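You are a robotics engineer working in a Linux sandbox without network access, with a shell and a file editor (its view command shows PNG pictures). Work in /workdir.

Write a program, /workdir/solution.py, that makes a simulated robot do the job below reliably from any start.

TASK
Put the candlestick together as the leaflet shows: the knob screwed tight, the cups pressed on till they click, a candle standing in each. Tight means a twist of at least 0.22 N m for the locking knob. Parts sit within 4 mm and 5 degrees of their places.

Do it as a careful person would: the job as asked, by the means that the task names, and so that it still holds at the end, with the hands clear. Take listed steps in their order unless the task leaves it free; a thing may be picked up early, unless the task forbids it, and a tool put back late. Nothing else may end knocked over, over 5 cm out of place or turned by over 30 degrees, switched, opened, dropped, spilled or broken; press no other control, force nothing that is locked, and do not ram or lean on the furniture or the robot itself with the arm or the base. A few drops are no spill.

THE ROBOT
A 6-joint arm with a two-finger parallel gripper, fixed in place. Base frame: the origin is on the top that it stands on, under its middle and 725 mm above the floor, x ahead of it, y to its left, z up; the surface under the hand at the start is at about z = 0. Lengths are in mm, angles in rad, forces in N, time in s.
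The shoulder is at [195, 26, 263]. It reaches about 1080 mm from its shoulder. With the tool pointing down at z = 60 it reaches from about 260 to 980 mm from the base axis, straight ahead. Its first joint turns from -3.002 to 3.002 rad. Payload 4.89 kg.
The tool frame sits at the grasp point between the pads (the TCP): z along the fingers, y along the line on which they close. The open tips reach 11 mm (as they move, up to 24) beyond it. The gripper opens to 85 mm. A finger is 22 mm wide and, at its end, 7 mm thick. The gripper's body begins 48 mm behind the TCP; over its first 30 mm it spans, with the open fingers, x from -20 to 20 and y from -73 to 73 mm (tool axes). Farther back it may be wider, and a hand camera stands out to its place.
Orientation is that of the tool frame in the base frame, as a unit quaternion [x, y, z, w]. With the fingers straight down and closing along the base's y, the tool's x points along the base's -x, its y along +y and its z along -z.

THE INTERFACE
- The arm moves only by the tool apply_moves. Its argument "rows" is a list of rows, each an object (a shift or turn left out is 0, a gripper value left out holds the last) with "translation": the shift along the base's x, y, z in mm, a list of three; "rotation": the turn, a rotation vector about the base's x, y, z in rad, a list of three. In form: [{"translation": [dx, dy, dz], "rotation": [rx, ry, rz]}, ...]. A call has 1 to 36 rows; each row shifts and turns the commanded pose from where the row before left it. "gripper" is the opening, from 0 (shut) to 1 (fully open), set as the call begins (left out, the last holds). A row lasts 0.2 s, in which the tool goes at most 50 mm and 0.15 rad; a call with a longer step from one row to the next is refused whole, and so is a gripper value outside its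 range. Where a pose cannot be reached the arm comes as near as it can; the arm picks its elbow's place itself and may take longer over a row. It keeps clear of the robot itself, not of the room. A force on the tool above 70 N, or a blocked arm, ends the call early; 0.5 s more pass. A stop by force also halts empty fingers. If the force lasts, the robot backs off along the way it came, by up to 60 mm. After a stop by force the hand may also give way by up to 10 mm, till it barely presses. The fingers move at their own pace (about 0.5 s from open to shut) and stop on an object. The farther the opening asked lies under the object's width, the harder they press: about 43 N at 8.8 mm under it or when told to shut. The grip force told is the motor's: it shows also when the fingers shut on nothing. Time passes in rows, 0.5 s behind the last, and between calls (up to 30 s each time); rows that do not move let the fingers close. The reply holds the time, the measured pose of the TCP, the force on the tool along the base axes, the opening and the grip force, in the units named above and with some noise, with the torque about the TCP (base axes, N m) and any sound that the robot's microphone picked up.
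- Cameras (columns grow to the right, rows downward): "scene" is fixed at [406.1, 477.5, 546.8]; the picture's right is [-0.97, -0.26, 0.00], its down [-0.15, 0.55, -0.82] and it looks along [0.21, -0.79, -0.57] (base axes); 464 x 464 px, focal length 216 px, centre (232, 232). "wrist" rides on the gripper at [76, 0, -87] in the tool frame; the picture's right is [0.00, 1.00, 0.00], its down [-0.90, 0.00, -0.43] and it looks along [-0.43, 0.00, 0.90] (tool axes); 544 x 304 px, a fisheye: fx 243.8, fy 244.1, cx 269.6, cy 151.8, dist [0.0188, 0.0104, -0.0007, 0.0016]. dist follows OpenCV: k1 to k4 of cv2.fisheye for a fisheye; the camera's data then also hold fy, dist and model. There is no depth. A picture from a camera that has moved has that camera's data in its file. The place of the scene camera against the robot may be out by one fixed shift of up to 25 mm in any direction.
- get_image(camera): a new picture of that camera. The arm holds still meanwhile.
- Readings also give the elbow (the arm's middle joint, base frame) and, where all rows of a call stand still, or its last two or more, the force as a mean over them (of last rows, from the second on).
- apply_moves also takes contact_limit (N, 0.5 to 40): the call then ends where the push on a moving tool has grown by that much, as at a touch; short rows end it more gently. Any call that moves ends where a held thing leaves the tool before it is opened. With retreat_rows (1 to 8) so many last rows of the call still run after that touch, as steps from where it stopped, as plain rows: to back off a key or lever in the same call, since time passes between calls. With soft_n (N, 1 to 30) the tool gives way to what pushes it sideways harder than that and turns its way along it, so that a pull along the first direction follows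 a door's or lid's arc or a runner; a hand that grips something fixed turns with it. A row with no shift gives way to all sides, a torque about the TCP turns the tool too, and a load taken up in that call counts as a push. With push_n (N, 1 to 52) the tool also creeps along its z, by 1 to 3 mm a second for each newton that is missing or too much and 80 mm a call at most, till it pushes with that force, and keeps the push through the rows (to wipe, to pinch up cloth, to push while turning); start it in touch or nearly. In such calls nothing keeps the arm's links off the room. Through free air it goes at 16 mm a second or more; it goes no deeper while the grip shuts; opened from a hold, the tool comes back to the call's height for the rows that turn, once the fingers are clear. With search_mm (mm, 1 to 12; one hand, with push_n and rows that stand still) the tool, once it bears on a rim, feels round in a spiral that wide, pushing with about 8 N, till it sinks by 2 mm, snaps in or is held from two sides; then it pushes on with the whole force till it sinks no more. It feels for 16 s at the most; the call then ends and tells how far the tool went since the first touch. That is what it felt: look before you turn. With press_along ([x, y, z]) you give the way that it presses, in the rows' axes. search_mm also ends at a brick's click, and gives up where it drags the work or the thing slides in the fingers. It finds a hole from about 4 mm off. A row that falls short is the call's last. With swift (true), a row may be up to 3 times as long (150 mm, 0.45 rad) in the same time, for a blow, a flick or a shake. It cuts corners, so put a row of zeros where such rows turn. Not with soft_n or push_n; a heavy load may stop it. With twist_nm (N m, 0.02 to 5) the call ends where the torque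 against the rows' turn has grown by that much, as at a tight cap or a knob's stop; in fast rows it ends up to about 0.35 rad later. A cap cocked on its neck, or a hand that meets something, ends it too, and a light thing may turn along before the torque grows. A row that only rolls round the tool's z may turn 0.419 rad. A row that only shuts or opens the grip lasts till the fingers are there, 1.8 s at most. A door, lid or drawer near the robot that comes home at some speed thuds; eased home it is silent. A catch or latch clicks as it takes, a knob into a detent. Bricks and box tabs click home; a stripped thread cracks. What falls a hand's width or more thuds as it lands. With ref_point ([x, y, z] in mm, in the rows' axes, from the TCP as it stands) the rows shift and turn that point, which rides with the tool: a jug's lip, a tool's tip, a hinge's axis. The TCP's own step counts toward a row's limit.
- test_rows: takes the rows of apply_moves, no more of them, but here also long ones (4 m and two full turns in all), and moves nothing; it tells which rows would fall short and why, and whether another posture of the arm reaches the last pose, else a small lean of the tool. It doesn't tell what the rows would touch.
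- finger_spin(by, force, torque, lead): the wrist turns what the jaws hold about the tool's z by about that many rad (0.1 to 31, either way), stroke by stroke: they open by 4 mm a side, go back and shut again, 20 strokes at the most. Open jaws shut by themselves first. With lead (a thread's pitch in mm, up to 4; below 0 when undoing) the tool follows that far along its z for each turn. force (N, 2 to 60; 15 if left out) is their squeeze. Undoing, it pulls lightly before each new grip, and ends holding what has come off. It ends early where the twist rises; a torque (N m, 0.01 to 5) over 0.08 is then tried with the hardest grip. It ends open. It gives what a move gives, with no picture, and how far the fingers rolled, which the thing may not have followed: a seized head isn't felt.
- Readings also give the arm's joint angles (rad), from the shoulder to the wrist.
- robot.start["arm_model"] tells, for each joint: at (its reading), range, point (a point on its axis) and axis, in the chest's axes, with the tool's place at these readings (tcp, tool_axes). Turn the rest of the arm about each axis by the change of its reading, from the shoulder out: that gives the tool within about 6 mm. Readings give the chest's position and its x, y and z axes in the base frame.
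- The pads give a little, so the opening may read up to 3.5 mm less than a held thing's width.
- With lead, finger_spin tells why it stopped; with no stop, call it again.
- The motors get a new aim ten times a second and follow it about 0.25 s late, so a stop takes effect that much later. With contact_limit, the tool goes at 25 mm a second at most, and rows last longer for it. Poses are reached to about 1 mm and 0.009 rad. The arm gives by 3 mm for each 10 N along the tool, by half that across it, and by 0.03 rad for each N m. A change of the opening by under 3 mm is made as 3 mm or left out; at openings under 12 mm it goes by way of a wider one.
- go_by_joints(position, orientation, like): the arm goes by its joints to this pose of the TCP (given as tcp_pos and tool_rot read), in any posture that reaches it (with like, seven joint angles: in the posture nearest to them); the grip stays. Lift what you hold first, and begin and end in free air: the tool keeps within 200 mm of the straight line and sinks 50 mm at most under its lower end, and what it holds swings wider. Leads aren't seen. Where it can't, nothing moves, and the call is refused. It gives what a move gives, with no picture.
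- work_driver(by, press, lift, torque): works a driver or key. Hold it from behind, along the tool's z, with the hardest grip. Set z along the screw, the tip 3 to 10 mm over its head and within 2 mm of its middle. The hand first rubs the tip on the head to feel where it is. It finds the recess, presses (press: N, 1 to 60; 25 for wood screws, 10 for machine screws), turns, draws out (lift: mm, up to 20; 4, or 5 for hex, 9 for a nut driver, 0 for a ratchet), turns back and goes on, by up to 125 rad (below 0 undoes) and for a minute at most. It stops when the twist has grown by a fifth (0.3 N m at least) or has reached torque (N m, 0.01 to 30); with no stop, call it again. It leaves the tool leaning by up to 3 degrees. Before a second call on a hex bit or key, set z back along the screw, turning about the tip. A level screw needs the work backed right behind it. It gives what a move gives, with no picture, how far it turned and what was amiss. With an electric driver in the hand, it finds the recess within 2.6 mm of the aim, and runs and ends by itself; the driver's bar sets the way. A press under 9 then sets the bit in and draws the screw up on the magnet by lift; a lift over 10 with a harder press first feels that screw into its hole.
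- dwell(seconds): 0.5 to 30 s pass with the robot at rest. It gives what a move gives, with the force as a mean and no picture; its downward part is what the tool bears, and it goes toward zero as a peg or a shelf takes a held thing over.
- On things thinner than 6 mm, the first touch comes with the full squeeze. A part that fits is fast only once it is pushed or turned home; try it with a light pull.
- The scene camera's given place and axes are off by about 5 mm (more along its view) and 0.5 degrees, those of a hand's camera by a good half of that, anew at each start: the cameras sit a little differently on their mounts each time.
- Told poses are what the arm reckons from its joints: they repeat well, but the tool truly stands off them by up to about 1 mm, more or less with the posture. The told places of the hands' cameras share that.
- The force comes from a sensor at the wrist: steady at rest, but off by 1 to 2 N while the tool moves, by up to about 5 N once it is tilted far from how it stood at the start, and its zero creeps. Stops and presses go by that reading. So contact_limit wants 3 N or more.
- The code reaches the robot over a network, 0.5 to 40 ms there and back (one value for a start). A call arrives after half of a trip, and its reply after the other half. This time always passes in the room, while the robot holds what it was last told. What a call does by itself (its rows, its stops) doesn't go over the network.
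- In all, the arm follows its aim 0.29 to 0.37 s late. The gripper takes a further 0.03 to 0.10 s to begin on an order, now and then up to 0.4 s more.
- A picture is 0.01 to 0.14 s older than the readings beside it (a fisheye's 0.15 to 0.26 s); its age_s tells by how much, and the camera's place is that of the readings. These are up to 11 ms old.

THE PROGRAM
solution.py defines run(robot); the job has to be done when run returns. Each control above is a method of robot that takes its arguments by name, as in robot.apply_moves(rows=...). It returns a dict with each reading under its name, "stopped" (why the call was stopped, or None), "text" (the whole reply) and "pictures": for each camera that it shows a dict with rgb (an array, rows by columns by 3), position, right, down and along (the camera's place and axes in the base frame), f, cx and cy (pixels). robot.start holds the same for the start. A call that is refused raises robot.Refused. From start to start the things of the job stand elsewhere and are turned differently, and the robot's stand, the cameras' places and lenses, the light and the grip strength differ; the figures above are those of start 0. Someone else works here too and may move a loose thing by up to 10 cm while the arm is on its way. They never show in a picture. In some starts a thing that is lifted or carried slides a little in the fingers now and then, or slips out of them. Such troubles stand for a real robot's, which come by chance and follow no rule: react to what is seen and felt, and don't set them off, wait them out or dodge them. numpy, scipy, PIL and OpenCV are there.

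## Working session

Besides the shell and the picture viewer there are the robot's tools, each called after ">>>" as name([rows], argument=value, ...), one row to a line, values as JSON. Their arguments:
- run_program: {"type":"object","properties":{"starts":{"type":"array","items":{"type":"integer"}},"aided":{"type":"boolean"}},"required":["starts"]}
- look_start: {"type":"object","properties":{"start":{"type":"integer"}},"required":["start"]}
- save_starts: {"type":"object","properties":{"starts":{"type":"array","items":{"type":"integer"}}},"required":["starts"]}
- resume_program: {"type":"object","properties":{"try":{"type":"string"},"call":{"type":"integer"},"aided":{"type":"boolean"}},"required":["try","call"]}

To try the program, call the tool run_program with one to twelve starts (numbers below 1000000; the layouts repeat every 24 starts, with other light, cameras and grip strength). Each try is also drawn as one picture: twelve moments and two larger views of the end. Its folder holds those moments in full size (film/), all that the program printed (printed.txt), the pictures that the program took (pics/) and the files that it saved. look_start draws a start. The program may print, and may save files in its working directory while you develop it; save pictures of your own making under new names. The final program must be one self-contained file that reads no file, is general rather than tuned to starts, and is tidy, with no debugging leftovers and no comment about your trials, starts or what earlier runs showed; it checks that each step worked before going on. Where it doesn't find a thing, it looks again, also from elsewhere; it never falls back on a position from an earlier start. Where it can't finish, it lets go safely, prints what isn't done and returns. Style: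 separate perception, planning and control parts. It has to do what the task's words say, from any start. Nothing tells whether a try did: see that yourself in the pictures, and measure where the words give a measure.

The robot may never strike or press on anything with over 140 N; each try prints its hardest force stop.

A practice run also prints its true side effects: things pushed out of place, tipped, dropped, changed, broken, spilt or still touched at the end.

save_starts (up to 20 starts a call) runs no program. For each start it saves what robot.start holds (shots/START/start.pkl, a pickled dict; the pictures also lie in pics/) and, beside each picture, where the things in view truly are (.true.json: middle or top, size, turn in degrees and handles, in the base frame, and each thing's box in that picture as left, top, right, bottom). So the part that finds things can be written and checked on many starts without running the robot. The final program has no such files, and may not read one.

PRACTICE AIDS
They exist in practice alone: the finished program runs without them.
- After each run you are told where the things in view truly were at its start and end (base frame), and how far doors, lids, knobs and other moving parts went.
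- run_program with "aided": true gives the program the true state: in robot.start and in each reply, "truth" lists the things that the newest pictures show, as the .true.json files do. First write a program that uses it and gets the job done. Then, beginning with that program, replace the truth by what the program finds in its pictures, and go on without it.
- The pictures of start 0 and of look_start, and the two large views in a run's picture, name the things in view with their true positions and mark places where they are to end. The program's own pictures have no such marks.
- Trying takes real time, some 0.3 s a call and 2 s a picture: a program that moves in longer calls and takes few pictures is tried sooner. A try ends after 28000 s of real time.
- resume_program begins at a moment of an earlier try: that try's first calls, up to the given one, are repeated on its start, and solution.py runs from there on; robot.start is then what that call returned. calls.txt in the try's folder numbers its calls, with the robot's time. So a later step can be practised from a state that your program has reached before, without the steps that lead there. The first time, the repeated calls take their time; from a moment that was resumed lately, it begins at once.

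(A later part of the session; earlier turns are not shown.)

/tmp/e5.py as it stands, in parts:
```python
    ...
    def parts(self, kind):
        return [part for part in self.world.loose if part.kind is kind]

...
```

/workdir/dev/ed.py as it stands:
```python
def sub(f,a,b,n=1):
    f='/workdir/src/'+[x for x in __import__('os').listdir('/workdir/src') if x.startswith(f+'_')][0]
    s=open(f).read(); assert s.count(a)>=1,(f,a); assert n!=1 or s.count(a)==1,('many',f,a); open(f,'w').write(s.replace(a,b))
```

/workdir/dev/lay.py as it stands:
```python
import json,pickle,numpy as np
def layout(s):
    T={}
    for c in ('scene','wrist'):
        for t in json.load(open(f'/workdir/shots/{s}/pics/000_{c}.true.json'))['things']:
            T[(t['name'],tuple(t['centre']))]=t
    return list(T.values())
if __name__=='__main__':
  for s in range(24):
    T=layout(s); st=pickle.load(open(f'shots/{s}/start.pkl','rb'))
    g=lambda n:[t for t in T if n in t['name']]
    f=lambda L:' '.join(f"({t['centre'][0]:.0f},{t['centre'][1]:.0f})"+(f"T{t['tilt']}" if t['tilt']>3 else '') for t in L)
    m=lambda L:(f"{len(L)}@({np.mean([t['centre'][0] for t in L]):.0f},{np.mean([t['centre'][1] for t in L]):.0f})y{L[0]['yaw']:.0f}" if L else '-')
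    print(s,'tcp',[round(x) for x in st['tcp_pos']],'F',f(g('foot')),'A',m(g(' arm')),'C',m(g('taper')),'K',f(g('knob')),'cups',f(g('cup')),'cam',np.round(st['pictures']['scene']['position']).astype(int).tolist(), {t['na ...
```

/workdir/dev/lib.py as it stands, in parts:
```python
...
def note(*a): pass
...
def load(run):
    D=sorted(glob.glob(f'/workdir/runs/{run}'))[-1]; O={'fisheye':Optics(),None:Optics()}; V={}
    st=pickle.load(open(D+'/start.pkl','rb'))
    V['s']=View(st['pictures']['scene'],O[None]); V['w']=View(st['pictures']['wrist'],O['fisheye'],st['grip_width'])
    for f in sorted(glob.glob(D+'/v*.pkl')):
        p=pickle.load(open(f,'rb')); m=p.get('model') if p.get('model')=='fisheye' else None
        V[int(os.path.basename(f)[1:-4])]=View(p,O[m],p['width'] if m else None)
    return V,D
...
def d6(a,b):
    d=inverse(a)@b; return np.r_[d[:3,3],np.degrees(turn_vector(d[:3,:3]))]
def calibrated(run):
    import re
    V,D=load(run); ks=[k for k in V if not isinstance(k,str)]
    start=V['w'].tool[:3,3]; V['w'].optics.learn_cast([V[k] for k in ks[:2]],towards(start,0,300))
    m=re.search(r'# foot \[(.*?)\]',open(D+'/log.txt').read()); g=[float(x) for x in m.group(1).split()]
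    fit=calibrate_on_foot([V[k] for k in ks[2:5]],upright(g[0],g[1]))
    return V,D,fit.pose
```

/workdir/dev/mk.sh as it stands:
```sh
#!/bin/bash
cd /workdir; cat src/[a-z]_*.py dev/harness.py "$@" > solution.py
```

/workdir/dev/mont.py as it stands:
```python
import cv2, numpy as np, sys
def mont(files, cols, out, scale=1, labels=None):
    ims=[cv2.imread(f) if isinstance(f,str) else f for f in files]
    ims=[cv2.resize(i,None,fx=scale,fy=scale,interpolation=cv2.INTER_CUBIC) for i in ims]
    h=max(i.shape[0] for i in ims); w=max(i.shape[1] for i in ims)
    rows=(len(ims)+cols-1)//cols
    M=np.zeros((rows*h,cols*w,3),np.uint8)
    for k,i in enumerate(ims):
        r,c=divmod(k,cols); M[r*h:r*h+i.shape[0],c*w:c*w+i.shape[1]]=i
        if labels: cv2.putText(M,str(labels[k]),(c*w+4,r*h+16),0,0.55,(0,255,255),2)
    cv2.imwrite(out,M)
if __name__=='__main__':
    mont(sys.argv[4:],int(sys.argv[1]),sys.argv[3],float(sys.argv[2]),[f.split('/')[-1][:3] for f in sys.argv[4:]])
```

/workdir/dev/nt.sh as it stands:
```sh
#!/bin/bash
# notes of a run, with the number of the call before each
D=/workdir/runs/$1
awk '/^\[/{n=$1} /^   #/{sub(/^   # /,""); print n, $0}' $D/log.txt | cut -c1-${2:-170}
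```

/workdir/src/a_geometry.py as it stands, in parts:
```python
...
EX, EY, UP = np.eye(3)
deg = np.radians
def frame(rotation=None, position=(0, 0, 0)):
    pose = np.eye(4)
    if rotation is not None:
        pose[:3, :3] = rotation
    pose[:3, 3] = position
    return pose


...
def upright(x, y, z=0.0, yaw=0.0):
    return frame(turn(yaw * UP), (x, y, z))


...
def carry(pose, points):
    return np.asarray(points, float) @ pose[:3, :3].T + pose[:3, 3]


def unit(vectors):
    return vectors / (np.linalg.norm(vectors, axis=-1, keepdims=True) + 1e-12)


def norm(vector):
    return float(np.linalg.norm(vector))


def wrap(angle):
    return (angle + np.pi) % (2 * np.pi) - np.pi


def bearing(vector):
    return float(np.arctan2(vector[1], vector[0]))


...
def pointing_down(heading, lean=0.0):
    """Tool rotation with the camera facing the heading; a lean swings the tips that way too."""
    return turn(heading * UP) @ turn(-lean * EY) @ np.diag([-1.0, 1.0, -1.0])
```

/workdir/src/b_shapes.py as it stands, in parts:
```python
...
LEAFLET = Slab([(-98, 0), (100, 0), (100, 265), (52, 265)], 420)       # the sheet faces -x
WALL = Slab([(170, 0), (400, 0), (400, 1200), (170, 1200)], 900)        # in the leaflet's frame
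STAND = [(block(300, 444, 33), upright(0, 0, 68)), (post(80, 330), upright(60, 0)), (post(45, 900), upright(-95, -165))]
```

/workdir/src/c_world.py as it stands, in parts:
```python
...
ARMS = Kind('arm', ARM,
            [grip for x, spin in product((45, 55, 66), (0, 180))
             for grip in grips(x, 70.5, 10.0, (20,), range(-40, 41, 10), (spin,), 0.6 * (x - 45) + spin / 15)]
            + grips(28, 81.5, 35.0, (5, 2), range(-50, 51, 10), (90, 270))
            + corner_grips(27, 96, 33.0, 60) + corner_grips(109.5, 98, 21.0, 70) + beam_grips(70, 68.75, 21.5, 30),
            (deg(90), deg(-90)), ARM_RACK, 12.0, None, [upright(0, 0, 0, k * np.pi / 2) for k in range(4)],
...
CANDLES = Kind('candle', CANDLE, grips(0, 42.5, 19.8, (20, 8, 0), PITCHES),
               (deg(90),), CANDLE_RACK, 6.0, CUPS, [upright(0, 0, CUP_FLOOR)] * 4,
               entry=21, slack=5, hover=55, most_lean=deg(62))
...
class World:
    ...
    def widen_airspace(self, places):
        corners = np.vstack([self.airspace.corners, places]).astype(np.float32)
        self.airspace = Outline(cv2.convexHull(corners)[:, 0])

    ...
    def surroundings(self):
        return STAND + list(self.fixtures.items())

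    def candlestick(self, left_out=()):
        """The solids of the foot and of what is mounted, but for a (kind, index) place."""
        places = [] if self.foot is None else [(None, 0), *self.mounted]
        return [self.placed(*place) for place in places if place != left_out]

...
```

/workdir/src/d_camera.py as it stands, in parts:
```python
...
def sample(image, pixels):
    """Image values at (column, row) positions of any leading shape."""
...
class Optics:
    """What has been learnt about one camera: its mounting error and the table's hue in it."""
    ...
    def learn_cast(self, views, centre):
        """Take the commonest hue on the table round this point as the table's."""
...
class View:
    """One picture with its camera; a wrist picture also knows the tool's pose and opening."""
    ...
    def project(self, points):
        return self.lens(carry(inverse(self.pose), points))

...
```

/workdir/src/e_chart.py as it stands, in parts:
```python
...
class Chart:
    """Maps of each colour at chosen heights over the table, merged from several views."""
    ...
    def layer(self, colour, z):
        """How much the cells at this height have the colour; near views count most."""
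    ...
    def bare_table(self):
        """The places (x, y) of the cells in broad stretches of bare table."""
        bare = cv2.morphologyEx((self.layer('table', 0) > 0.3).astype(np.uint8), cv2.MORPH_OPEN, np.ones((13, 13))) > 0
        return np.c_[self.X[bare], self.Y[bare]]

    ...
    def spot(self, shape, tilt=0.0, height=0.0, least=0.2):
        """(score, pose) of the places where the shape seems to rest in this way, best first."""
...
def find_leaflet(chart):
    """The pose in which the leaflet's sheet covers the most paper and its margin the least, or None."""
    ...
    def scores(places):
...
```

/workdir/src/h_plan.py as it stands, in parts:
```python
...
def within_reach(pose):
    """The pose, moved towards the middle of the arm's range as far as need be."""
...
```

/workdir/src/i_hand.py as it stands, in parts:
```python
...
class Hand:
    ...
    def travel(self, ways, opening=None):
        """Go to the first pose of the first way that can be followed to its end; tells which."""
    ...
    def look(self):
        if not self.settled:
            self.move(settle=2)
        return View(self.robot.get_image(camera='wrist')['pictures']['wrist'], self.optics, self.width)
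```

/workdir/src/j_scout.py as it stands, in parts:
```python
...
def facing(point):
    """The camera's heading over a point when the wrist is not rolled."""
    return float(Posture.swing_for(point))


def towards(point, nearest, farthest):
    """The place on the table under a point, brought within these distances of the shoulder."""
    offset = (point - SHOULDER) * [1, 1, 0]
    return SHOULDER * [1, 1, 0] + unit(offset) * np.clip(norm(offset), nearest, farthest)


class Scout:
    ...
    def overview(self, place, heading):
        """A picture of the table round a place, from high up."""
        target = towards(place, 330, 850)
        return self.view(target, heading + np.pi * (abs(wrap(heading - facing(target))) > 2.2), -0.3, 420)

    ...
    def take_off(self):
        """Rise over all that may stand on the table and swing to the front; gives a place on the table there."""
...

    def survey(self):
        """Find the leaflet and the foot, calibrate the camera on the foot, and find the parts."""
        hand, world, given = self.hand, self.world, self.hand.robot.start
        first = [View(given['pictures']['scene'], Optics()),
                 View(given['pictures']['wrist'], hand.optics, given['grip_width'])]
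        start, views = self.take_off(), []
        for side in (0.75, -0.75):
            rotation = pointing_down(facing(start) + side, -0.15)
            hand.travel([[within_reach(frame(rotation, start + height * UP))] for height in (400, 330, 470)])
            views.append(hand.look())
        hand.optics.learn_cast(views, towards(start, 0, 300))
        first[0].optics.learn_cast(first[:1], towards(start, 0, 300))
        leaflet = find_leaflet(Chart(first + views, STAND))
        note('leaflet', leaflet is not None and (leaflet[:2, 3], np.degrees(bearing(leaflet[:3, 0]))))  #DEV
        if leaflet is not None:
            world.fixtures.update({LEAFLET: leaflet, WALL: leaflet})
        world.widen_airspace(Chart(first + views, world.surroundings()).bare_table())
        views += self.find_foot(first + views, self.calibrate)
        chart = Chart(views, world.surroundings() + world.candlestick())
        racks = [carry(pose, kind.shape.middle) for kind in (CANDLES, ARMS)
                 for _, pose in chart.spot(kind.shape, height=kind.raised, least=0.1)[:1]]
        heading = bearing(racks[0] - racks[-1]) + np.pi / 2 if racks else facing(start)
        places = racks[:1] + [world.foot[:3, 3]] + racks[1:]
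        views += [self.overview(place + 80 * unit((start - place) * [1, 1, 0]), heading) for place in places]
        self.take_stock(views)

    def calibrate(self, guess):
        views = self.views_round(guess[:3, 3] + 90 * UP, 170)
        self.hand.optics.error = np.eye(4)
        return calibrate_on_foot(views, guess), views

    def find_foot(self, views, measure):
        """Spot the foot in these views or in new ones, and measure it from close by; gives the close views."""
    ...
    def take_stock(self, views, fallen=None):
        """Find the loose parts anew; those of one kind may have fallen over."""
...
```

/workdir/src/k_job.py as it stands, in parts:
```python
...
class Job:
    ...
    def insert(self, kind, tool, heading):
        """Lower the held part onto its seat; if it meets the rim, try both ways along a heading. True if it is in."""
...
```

View /workdir/view/a.png

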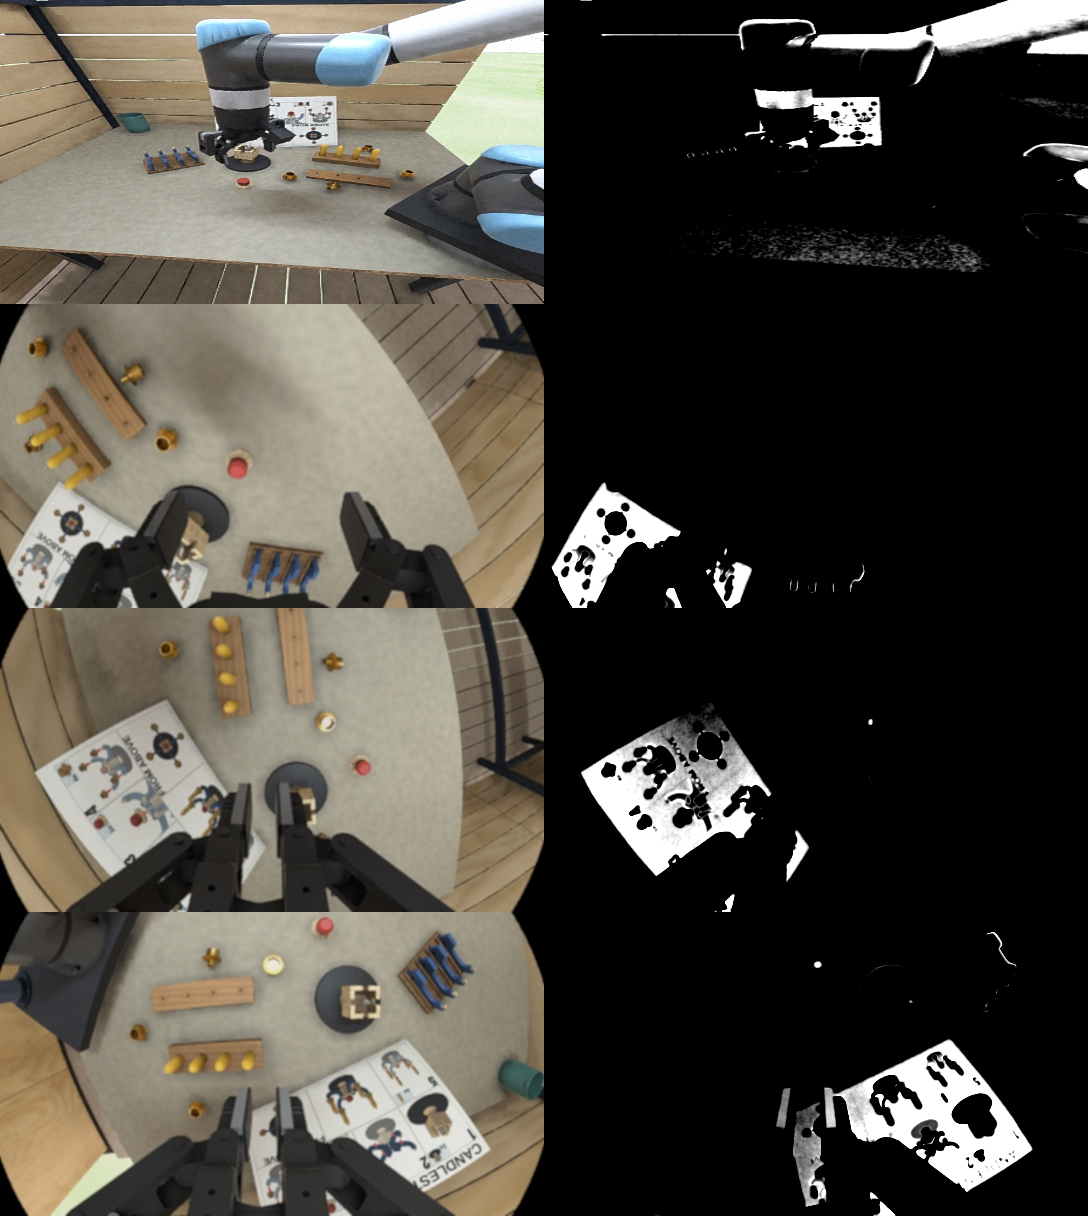

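```bash
cd /workdir/dev; cat > t19.py <<'E'
from lib import *
import re
TR={}
for s in map(int,os.listdir('/workdir/shots')):
    for t in layout(s):
        if t['name']=='leaflet': TR[s%24]=(*t['centre'][:2],t['yaw'])
TR.update({5:(495,-327,-90),21:(578,-394,-94),7:(573,-339,-89),6:(729,-86,-124),17:(544,-281,-82),14:(563,-507,-91),3:(600,-496,-88),4:(567,-374,-90),2:(565,-575,-180),1:(-67,-514,90)})
def firsts(D):
    O={'fisheye':Optics(),None:Optics()}
    st=pickle.load(open(D+'/start.pkl','rb'))
    V=[View(st['pictures']['scene'],O[None]),View(st['pictures']['wrist'],O['fisheye'],st['grip_width'])]
    for f in sorted(glob.glob(D+'/v*.pkl'))[:2]:
        p=pickle.load(open(f,'rb')); V.append(View(p,O['fisheye'],p['width']))
    if len(V)<4: return None
    start=towards(V[2].tool[:3,3],400,430)
    V[1].optics.learn_cast(V[2:],towards(start,0,300)); V[0].optics.learn_cast(V[:1],towards(start,0,300))
    return V
if __name__=='__main__':
  for D in sorted(glob.glob('/workdir/runs/02[0-9]_*')+glob.glob('/workdir/runs/0[3-9][0-9]_*')):
    if not os.path.exists(D+'/start.pkl') or 'leaflet' not in open(D+'/log.txt').read(): continue
    V=firsts(D); s=int(D.split('start')[1])
    if V is None: continue
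    t=time.time(); L=find_leaflet(Chart(V,STAND)); t=time.time()-t
    T=TR.get(s%24)
    if L is None or T is None: print(D[-12:],L is None,T); continue
    Tp=upright(T[0],T[1],0,deg(T[2]+90)); d=d6(Tp,L)
    print(D[-12:],s%24,d[[0,1,5]].round(),f'{t:.1f}s','BAD' if norm(d[:2])>45 or abs(d[5])>8 else '')
E
python3 t19.py | column -c 200
```

```text
bash: column: command not found
Exception ignored on flushing sys.stdout:
BrokenPipeError: [Errno 32] Broken pipe
```

```bash
cd /workdir/dev; python3 t19.py | paste - - 
```

```text
020_start123 3 [-5. -4.  1.] 0.5s 	020_start125 5 [13. 15.  0.] 0.4s 
020_start127 7 [17. -3.  0.] 0.4s 	020_start128 False None
020_start132 False None	020_start134 14 [-5. 17. -0.] 0.4s 
020_start135 15 [-5.  1. -1.] 0.4s 	020_start136 16 [-0.  7. -0.] 0.4s 
020_start137 17 [ 9.  1. -2.] 0.4s 	020_start139 False None
020_start142 22 [-5. -2.  1.] 0.4s 	025_start141 21 [12. -2. -2.] 0.4s 
025_start485 5 [16. 19. -0.] 0.4s 	025_start487 7 [ 1. 12.  0.] 0.4s 
025_start494 14 [9. 6. 1.] 0.4s 	025_start510 6 [10. 13.  4.] 0.4s 
025_start511 7 [16.  7. -1.] 0.4s 	025_start521 17 [ -8. -11.   0.] 0.4s 
025_start533 5 [24.  4.  1.] 0.4s 	026_start219 3 [ 9. 15.  0.] 0.4s 
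026_start221 5 [11. 14. -0.] 0.4s 	026_start223 7 [ 5. -9. -3.] 0.4s 
026_start228 False None	026_start231 15 [14. 15. -0.] 0.4s 
026_start232 16 [ 7. -4. -1.] 0.4s 	026_start237 21 [-2. -3.  1.] 0.4s 
026_start238 22 [-1.  3. -0.] 0.4s 	028_start240 0 [-5.  5.  2.] 0.4s 
028_start241 1 [-6.  2. -5.] 0.4s 	028_start242 2 [-4.  2.  0.] 0.4s 
028_start244 4 [20.  6.  0.] 0.4s 	028_start246 6 [-4.  1. -0.] 0.4s 
028_start249 9 [ -4. -17.   1.] 0.4s 	028_start250 False None
028_start254 14 [ -5. -22.   1.] 0.4s 	
```

```bash
cd /workdir; python3 - <<'E'
import sys; sys.path.insert(0,'dev')
from ed import sub
sub('e','''    random = np.random.default_rng(0)
    odds = chart.layer('paper', 128).ravel().astype(float) + 1e-9
    cells = random.choice(odds.size, 4000, p=odds / odds.sum())
    places = np.c_[chart.X.ravel()[cells], chart.Y.ravel()[cells], random.uniform(-np.pi, np.pi, len(cells))]
    for spread in (60, 40, 25, 15, 8, 4):
        best = places[np.argsort(-scores(places))[:spread]]
        places = np.vstack([best, np.repeat(best, 900 // spread, axis=0)])
        places[spread:] += random.normal(0, spread, (len(places) - spread, 3)) * [1, 1, 0.004]
    x, y, yaw = places[scores(places).argmax()]
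    return upright(x, y, 0, yaw) if scores(places).max() > 0.15 else None
''','''    def best_near(heading):
        cells = random.choice(odds.size, 1500, p=odds / odds.sum())
        places = np.c_[chart.X.ravel()[cells], chart.Y.ravel()[cells], random.normal(heading, 0.3, len(cells))]
        for spread in (60, 40, 25, 15, 8, 4):
            best = places[np.argsort(-scores(places))[:spread]]
            places = np.vstack([best, np.repeat(best, 900 // spread, axis=0)])
            places[spread:] += random.normal(0, spread, (len(places) - spread, 3)) * [1, 1, 0.004]
        return places[scores(places).argmax()]

    random = np.random.default_rng(0)
    odds = chart.layer('paper', 128).ravel().astype(float) + 1e-9
    finalists = np.array([best_near(k * np.pi / 4) for k in range(8)])
    x, y, yaw = finalists[scores(finalists).argmax()]
    note('leaflet scores', scores(finalists), np.degrees(wrap(finalists[:, 2])).round())  #DEV
    return upright(x, y, 0, yaw) if scores(finalists).max() > 0.15 else None
''')
E
cd dev; sed -i 's/^TR.update({/TR.update({8:(0,0,0),12:(-19,-661,89),/; s/8:(0,0,0),//' t19.py; cat >> t19.py <<'E'
E
sed -i 's/^if __name__/import lib\ndef _n(*a):\n    s,y=a[1:]; b=s.argmax(); o=[x for x,yy in zip(s,y) if abs(wrap(deg(yy-y[b])))>.3]; print(f"best {s[b]:.2f} x{len(s)-len(o)} next {max(o):.2f}",end=" ")\nlib.note=_n\nif __name__/' t19.py; python3 t19.py | paste - -
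```

```text
best 1.28 x3 next 0.85 020_start123 3 [-5. -6.  1.] 1.3s 	best 1.16 x4 next 0.83 020_start125 5 [12. 15.  0.] 1.2s 
best 0.70 x3 next 0.51 020_start127 7 [17. -3.  0.] 1.2s 	best 1.12 x4 next 0.71 020_start128 False None
best 1.06 x3 next 0.57 020_start132 12 [ 0.  1. -1.] 1.1s 	best 1.04 x4 next 0.78 020_start134 14 [-5. 17. -0.] 1.3s 
best 0.92 x5 next 0.46 020_start135 15 [-6.  1. -1.] 1.3s 	best 0.94 x4 next 0.77 020_start136 16 [-0.  7. -0.] 1.4s 
best 1.21 x5 next 0.86 020_start137 17 [10.  1. -2.] 1.2s 	best 1.08 x4 next 0.73 020_start139 False None
best 0.92 x5 next 0.31 020_start142 22 [-6. -2.  1.] 1.2s 	best 1.01 x4 next 0.74 025_start141 21 [12. -3. -2.] 1.2s 
best 1.04 x3 next 0.67 025_start485 5 [16. 18. -0.] 1.1s 	best 0.97 x5 next 0.68 025_start487 7 [ 2. 11.  0.] 1.2s 
best 1.08 x3 next 0.72 025_start494 14 [10.  6.  1.] 1.2s 	best 1.05 x4 next 0.64 025_start510 6 [ 9. 13.  4.] 1.1s 
best 1.03 x4 next 0.71 025_start511 7 [17.  7. -1.] 1.3s 	best 0.84 x4 next 0.75 025_start521 17 [ -8. -11.   0.] 1.3s 
best 0.92 x3 next 0.67 025_start533 5 [24.  4.  0.] 1.3s 	best 0.68 x3 next 0.65 026_start219 3 [ 9. 15.  1.] 1.3s 
best 0.98 x4 next 0.72 026_start221 5 [10. 13.  0.] 1.2s 	best 1.02 x3 next 0.85 026_start223 7 [ 5. -9. -3.] 1.3s 
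best 0.97 x4 next 0.77 026_start228 12 [12. -3. -1.] 1.2s 	best 1.51 x5 next 0.90 026_start231 15 [14. 14. -0.] 1.3s 
best 0.97 x3 next 0.72 026_start232 16 [ 6. -4. -1.] 1.2s 	best 1.11 x5 next 0.86 026_start237 21 [-2. -3.  1.] 1.3s 
best 1.23 x4 next 0.91 026_start238 22 [-1.  4.  0.] 1.3s 	best 1.14 x3 next 0.79 028_start240 0 [-5.  5.  1.] 1.3s 
best 0.87 x3 next 0.56 028_start241 1 [-6.  2. -5.] 1.1s 	best 1.38 x5 next 0.63 028_start242 2 [-4.  2.  0.] 1.3s 
best 1.02 x3 next 0.74 028_start244 4 [20.  7.  0.] 1.1s 	best 0.74 x2 next 0.64 028_start246 6 [-4.  2.  0.] 1.3s 
best 1.56 x4 next 0.68 028_start249 9 [ -4. -17.   1.] 1.2s 	best 1.21 x3 next 0.82 028_start250 False None
best 1.15 x4 next 0.87 028_start254 14 [ -5. -23.   1.] 1.2s 	
```

```bash
cd /workdir; python3 - <<'E'
import sys; sys.path.insert(0,'dev')
from ed import sub
sub('e','''        total = 0.0
        for view, mask, paper in zip(chart.views, chart.masks, papers):
            values = sample(np.dstack([(paper - 0.3) * mask, paper * mask]), view.project(world))
            total = total + values[:, inner, 0].mean(1) - 0.6 * values[:, ~inner, 1].mean(1)
        return total
''','''        fronts = unit(np.c_[-cosine, -sine, np.full_like(sine, (top - foot)[0] / top[2])])
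        total = 0.0
        for view, mask, paper in zip(chart.views, chart.masks, papers):
            values = sample(np.dstack([(paper - 0.3) * mask, paper * mask]), view.project(world))
            squarely = np.maximum((fronts * unit(view.eye - world.mean(1))).sum(1), 0)
            total += squarely * values[:, inner, 0].mean(1) - 0.5 * values[:, ~inner, 1].mean(1)
        return total
''')
E
cd dev; python3 t19.py | paste - -
```

```text
best 1.05 x4 next 0.26 020_start123 3 [-5. -4.  1.] 1.5s 	best 0.91 x5 next 0.50 020_start125 5 [15. 13. -0.] 1.5s 
best 0.66 x3 next 0.33 020_start127 7 [17. -3.  0.] 1.5s 	best 0.76 x5 next 0.57 020_start128 False None
best 0.71 x4 next 0.18 020_start132 12 [ 0.  1. -1.] 1.7s 	best 0.88 x5 next 0.55 020_start134 14 [-5. 16. -0.] 1.6s 
best 0.51 x5 next 0.18 020_start135 15 [-3.  0.  0.] 1.5s 	best 0.85 x5 next 0.55 020_start136 16 [  2. -12.  -1.] 1.7s 
best 0.97 x6 next 0.09 020_start137 17 [12. 19.  1.] 1.6s 	best 0.71 x6 next 0.14 020_start139 False None
best 0.45 x4 next 0.24 020_start142 22 [-5. -2.  1.] 1.4s 	best 0.81 x5 next 0.22 025_start141 21 [12. -2. -2.] 1.5s 
best 0.72 x4 next 0.29 025_start485 5 [16. 18.  0.] 1.5s 	best 0.73 x5 next 0.30 025_start487 7 [ 1. 12.  0.] 1.5s 
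best 0.95 x5 next 0.26 025_start494 14 [9. 6. 1.] 1.4s 	best 0.98 x4 next 0.43 025_start510 6 [10. 13.  4.] 1.4s 
best 0.84 x5 next 0.14 025_start511 7 [17.  6. -1.] 1.4s 	best 0.70 x6 next 0.22 025_start521 17 [ -8. -11.   0.] 1.5s 
best 0.81 x5 next 0.19 025_start533 5 [23.  4.  1.] 1.5s 	best 0.65 x5 next 0.22 026_start219 3 [ 9. 15.  0.] 1.4s 
best 0.70 x5 next 0.26 026_start221 5 [11. 14. -0.] 1.5s 	best 0.84 x5 next 0.31 026_start223 7 [ 5. -9. -3.] 1.5s 
best 0.60 x4 next 0.40 026_start228 12 [13. -3. -1.] 1.5s 	best 1.10 x5 next 0.52 026_start231 15 [18. 12.  0.] 1.7s 
best 0.83 x4 next 0.30 026_start232 16 [ 7. -3. -1.] 1.5s 	best 0.91 x5 next 0.34 026_start237 21 [10. 10. -0.] 1.6s 
best 0.76 x4 next 0.54 026_start238 22 [  2. -18.   1.] 1.5s 	best 1.03 x4 next 0.40 028_start240 0 [-5.  5.  2.] 1.6s 
best 0.50 x5 next 0.37 028_start241 1 [-1. -0. -0.] 1.5s 	best 0.77 x4 next 0.18 028_start242 2 [-4.  2.  0.] 1.6s 
best 0.96 x5 next 0.62 028_start244 4 [20.  7.  0.] 1.5s 	best 0.71 x5 next 0.07 028_start246 6 [ 6. -2. -3.] 1.5s 
best 0.64 x4 next 0.32 028_start249 9 [ -4. -16.   1.] 1.4s 	best 1.17 x5 next 0.62 028_start250 False None
best 0.97 x5 next 0.54 028_start254 14 [ -5. -22.   1.] 1.6s 	
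```

```bash
cd /workdir; python3 - <<'E'
import sys; sys.path.insert(0,'dev')
from ed import sub
s=open('src/j_scout.py').read()
a=s.index('    def survey(self):'); b=s.index('    def calibrate(self, guess):')
s=s[:a]+'''    def first_look(self, place, side):
        """A picture from high over a place, for when nothing is known of the table yet."""
        rotation = pointing_down(facing(place) + side, -0.15)
        self.hand.travel([[within_reach(frame(rotation, place + height * UP))] for height in (400, 330, 470)])
        return self.hand.look()

    def place_leaflet(self, views):
        """Find the leaflet, and with it the wall behind it; False if these views do not show it."""
        pose = find_leaflet(Chart(views, STAND))
        note('leaflet', pose is not None and (pose[:2, 3], np.degrees(bearing(pose[:3, 0]))))  #DEV
        if pose is not None:
            self.world.fixtures.update({LEAFLET: pose, WALL: pose})
        return pose is not None

    def survey(self):
        """Find the leaflet and the foot, calibrate the camera on the foot, and find the parts."""
        hand, world, given = self.hand, self.world, self.hand.robot.start
        scene = View(given['pictures']['scene'], Optics())
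        first = [scene, View(given['pictures']['wrist'], hand.optics, given['grip_width'])]
        start = self.take_off()
        views = [self.first_look(start, side) for side in (0.75, -0.75)]
        hand.optics.learn_cast(views, towards(start, 0, 300))
        scene.optics.learn_cast([scene], towards(start, 0, 300))
        if not self.place_leaflet(first + views):
            views += [self.first_look(start, side) for side in (-2.2, 2.2)]
            self.place_leaflet(first + views)
        world.widen_airspace(Chart(first + views, world.surroundings()).bare_table())
        views += self.find_foot(first + views, self.calibrate)
        chart = Chart(views, world.surroundings() + world.candlestick())
        racks = [carry(pose, kind.shape.middle) for kind in (CANDLES, ARMS)
                 for _, pose in chart.spot(kind.shape, height=kind.raised, least=0.1)[:1]]
        heading = bearing(racks[0] - racks[-1]) + np.pi / 2 if racks else facing(start)
        places = racks[:1] + [world.foot[:3, 3]] + racks[1:]
        views += [self.overview(place + 80 * unit((start - place) * [1, 1, 0]), heading) for place in places]
        self.place_leaflet(first + views)
        self.take_stock(views)

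'''+s[b:]
open('src/j_scout.py','w').write(s)
E
cat dev/drop.py; cd dev; cat > t20.py <<'E'
from t19 import *
for D in sorted(glob.glob('/workdir/runs/02[568]_*')):
    s=int(D.split('start')[1]); T=TR.get(s%24)
    if T is None or s==246: continue
    V,D,foot=calibrated(D.split('/')[-1]); ks=list(V)[:10]; start=towards(V[ks[2]].tool[:3,3],400,430)
    V['s'].optics.learn_cast([V['s']],towards(start,0,300))
    L=find_leaflet(Chart([V[k] for k in ks],STAND)); d=d6(upright(T[0],T[1],0,deg(T[2]+90)),L); print(s,d[[0,1,5]].round())
E
python3 t20.py | paste - - -
```

```text
# dev only: lets parts fall now and then
MOST_SETBACKS=14
_rng=None
_move=Hand.move
def _dropping(self,*goals,**kw):
    global _rng
    if _rng is None: _rng=np.random.default_rng(int(abs(self.robot.start['tcp_pos'][0]*10+self.robot.start['pictures']['scene']['position'][0]*10)))
    h=self.held
    if h and kw.get('settle')==2 and goals and not getattr(h,'diced',0):
        h.diced=1
        if _rng.random()<DROP.get(h.kind.name,0):
            rows=rows_through([self.pose,*goals]); k=int(_rng.integers(0,6))
            if k: self.run(rows[:k])
            self.robot.apply_moves(rows=[STILL]*3,gripper=(self.width+15)/85)
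            note('DROPPED',h.kind.name,self.pose[:3,3])
            self.run([STILL]*3,max(self.held_width-12,0))
    return _move(self,*goals,**kw)
Hand.move=_dropping
_ex=Scout.examine
def _examine(self,part):
    r=_ex(self,part); T=self.hand.robot.truth
    if T:
        T=sorted([t for t in T if t['name'].endswith(part.kind.name)],key=lambda t:norm(np.array(t['centre'])-part.middle))[:1]
        note('truth',[(np.array(t['centre']),t['tilt']) for t in T])
    return r
Scout.examine=_examine
DROP={'arm':0.3,'knob':0.5,'cup':0.3,'candle':0.3}
best 1.27 x5 next 0.20 141 [ 1.  4. -2.]	best 0.82 x4 next 0.15 485 [16. 13.  0.]	best 0.96 x5 next 0.13 487 [ -1. -16.  -0.]
best 1.07 x5 next 0.30 494 [22.  3. -0.]	best 1.23 x5 next 0.00 510 [ 4. 19.  1.]	best 1.04 x5 next 0.40 511 [ 3.  1. -2.]
best 0.80 x6 next 0.24 521 [10. 19.  1.]	best 0.97 x4 next 0.45 533 [17.  8.  1.]	best 0.94 x5 next 0.25 219 [ 6. 13.  2.]
best 0.87 x4 next 0.36 221 [-1. -6.  0.]	best 1.36 x5 next 0.15 223 [ 2. -7. -3.]	best 0.77 x4 next 0.55 228 [17. -7.  1.]
best 1.35 x6 next 0.00 231 [12. 13. -0.]	best 1.21 x4 next 0.14 232 [ 8. 11.  4.]	best 1.48 x5 next 0.25 237 [-4. -3. -0.]
best 1.19 x3 next 0.83 238 [ -2. -18.   1.]	best 1.09 x4 next 0.36 240 [18. 10. -0.]	best 0.60 x5 next 0.40 241 [-1. -0.  0.]
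best 1.37 x5 next 0.18 242 [-5. -2.  1.]	best 1.22 x5 next 0.30 244 [22.  8. -0.]	best 0.87 x5 next 0.23 249 [ -3. -17.   1.]
best 1.21 x3 next 0.76 254 [ -3. -18.   1.]		
```

```bash
cd /workdir; python3 - <<'E'
import sys; sys.path.insert(0,'dev')
from ed import sub
sub('e','steps = np.r_[-0.07, np.linspace(0.05, 0.95, 6), 1.07]','steps = np.r_[-0.07, -0.02, 0.02, np.linspace(0.07, 0.93, 6), 0.98, 1.02, 1.07]')
E
cd dev; python3 t20.py | paste - - - ;  python3 t19.py | cut -c1-70| paste - - -
```

```text
best 1.26 x4 next 0.27 141 [ 5.  1. -1.]	best 0.82 x3 next 0.10 485 [7. 1. 0.]	best 0.87 x5 next 0.06 487 [0. 0. 0.]
best 1.06 x5 next 0.17 494 [ 8. -6. -1.]	best 1.29 x4 next 0.31 510 [4. 6. 1.]	best 1.00 x5 next 0.10 511 [11. -5. -2.]
best 0.71 x4 next 0.37 521 [ 5.  0. -1.]	best 0.92 x4 next 0.09 533 [12. -5.  1.]	best 0.94 x5 next 0.00 219 [2. 4. 0.]
best 0.83 x4 next 0.06 221 [ 1. -2.  1.]	best 1.39 x3 next 0.69 223 [ 5. -1. -0.]	best 0.65 x3 next 0.34 228 [ 6. -0.  1.]
best 1.40 x6 next 0.00 231 [4. 1. 0.]	best 1.29 x3 next 0.51 232 [ 5.  2. -0.]	best 1.48 x5 next 0.13 237 [5. 7. 0.]
best 1.08 x4 next 0.56 238 [ 4. -1.  1.]	best 1.22 x4 next 0.27 240 [ 3. -0.  0.]	best 0.53 x4 next 0.30 241 [ 9. 12. -0.]
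best 1.25 x4 next 0.12 242 [ 0. -2.  1.]	best 1.13 x5 next 0.11 244 [13. -0.  1.]	best 0.72 x4 next 0.18 249 [1. 5. 1.]
best 1.17 x4 next 0.12 254 [ 5. -4. -1.]		
best 0.87 x4 next 0.18 020_start123 3 [-1.  4. -0.] 3.8s 	best 0.81 x5 next 0.35 020_start125 5 [9. 4. 1.] 3.6s 	best 0.61 x3 next 0.23 020_start127 7 [9. 0. 1.] 3.6s 
best 0.58 x4 next 0.37 020_start128 False None	best 0.61 x3 next 0.15 020_start132 12 [ 3. -1. -0.] 3.2s 	best 0.76 x5 next 0.36 020_start134 14 [-15.   6.   0.] 3.9s 
best 0.37 x3 next 0.07 020_start135 15 [-5. -5.  0.] 3.4s 	best 0.78 x5 next 0.09 020_start136 16 [14.  4. -0.] 3.9s 	best 0.97 x5 next 0.35 020_start137 17 [11.  4.  1.] 3.1s 
best 0.58 x5 next 0.32 020_start139 False None	best 0.28 x4 next 0.10 020_start142 22 [-11.  -4.   1.] 3.6s 	best 0.76 x5 next 0.14 025_start141 21 [  7. -13.   0.] 3.0s 
best 0.65 x3 next 0.18 025_start485 5 [9. 7. 0.] 3.8s 	best 0.72 x4 next 0.16 025_start487 7 [-3. -3.  1.] 3.1s 	best 0.85 x5 next 0.18 025_start494 14 [ 5. -6. -1.] 3.9s 
best 0.90 x4 next 0.31 025_start510 6 [ 7. 11.  1.] 4.0s 	best 0.74 x3 next 0.19 025_start511 7 [ 5. -3.  1.] 2.8s 	best 0.61 x6 next 0.15 025_start521 17 [ 4.  1. -1.] 3.0s 
best 0.74 x4 next 0.12 025_start533 5 [13. -6.  1.] 3.7s 	best 0.65 x4 next 0.30 026_start219 3 [ 4.  4. -1.] 3.8s 	best 0.59 x4 next 0.19 026_start221 5 [2. 8. 0.] 3.1s 
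best 0.77 x5 next 0.07 026_start223 7 [ 7. -1. -1.] 3.8s 	best 0.45 x4 next 0.26 026_start228 12 [13. -6. -1.] 3.2s 	best 1.02 x4 next 0.31 026_start231 15 [7. 2. 0.] 3.8s 
best 0.71 x3 next 0.07 026_start232 16 [ 6. -1.  0.] 3.1s 	best 0.84 x5 next 0.07 026_start237 21 [3. 2. 0.] 3.3s 	best 0.71 x3 next 0.38 026_start238 22 [ 3. -0.  0.] 2.8s 
best 1.12 x4 next 0.23 028_start240 0 [-1. -1.  0.] 3.1s 	best 0.40 x3 next 0.30 028_start241 1 [ 5.  2. -0.] 2.6s 	best 0.70 x4 next 0.12 028_start242 2 [-1.  1.  0.] 3.5s 
best 0.80 x5 next 0.14 028_start244 4 [10. -1.  2.] 2.9s 	best 0.74 x4 next 0.24 028_start246 6 [ 4.  2. -0.] 3.8s 	best 0.53 x3 next 0.18 028_start249 9 [-3. -2.  1.] 2.9s 
best 0.97 x5 next 0.43 028_start250 False None	best 0.90 x4 next 0.40 028_start254 14 [ 2. -5. -1.] 3.6s 	
```

```bash
cd /workdir; sed -i 's/if scores(finalists).max() > 0.15 else None/if scores(finalists).max() > 0.1 else None/' src/e_chart.py; for d in runs/01[4-9]_* runs/02*; do [ -f $d/log.txt ] || continue; grep -q DROPPED $d/log.txt && continue; grep -H "left the tool" $d/log.txt | sed 's/log.txt//; s/R=\[[^]]*\]//; s/q=.*w=/w=/' | cut -c6-190; done; echo; for d in runs/020* runs/026* runs/028*; do dev/nt.sh $(basename $d) | awk -v d=$d '$2=="held"{gsub(/[][]/,""); if (($5*$5+$6*$6+$7*$7)>16 || $9*$9>16) print d, $0}'; done | cut -c6-
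```

```text
017_start108/:[198] t=382.7 apply_moves 16 {} p=[278.9, -239.1, 178.9] q2=0.03 F=[0.5, -1.1, 0.0] M=[0.09, 0.06, -0.05] w=14.8 g=0.0 stopped=stopped in row 5: the held thing left the to
017_start112/:[207] t=370.0 apply_moves 2 {} p=[72.2, -431.2, 63.5] q2=0.382 F=[1.0, 0.8, 7.4] M=[-0.02, -0.07, 0.0] w=10.7 g=0.0 stopped=stopped in row 2: the held thing left the tool;
017_start112/:[234] t=416.8 apply_moves 9 {} p=[73.0, -370.2, 100.9] q2=0.159 F=[-0.5, -0.4, -0.9] M=[0.08, -0.06, -0.02] w=20.0 g=0.0 stopped=stopped in row 7: the held thing left the 
020_start142/:[202] t=495.5 apply_moves 4 {} p=[124.4, -278.9, 88.5]  w=14.8 g=0.0 stopped=stopped in row 4: the held thing left the tool; the commanded pose is now the measured one sto

020_start137 31 held arm 0.87 -1.3 -0.1 6.3 0.0 8.4 0.2
020_start139 45 held arm 0.76 2.1 0.1 30.9 -0.2 31.8 -0.0
020_start139 107 held arm 0.91 -0.4 -0.0 2.4 -0.1 4.3 0.1
020_start142 45 held arm 0.93 -1.1 0.3 3.5 -0.0 4.7 -0.1
020_start142 159 held cup 0.88 -1.1 0.1 4.4 0.0 -2.4 0.0
026_start221 76 held arm 0.80 -0.2 -0.1 4.3 0.1 -4.8 0.1
026_start221 215 held cup 0.78 2.3 -0.1 4.6 0.1 -1.2 -0.0
026_start223 201 held candle 0.84 -3.3 -0.0 3.8 0.0 3.4 -0.0
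026_start228 231 held cup 0.77 -0.9 0.1 8.2 -0.0 -1.3 -0.0
026_start232 76 held arm 0.94 -0.8 0.2 3.2 -0.1 4.4 -0.3
028_start240 206 held cup 0.81 -1.6 0.0 0.1 0.0 -4.2 -0.0
028_start241 65 held arm 0.90 -0.6 -0.4 4.2 0.2 5.6 0.4
028_start241 85 held arm 0.79 -0.6 -0.1 4.4 0.1 4.7 0.2
028_start242 62 held arm 0.93 -1.6 -0.0 3.1 0.1 4.4 -0.0
028_start244 34 held arm 0.84 -0.9 0.2 23.0 0.2 33.7 -0.2
028_start244 107 held knob 0.73 -0.8 0.1 19.4 -0.1 -0.8 0.0
028_start246 217 held cup 0.74 -0.9 -0.2 2.1 -0.1 -5.2 0.1
028_start246 233 held cup 0.84 -0.4 -0.2 5.0 0.0 -0.1 -0.0
028_start250 76 held arm 0.67 10.0 0.6 24.6 0.0 45.8 0.1
```

```bash
cd /workdir; sed -i 's/^MOST_SETBACKS=14/PATIENCE=60/' dev/drop.py; dev/mk.sh dev/drop.py
```

```text
(no output)
```

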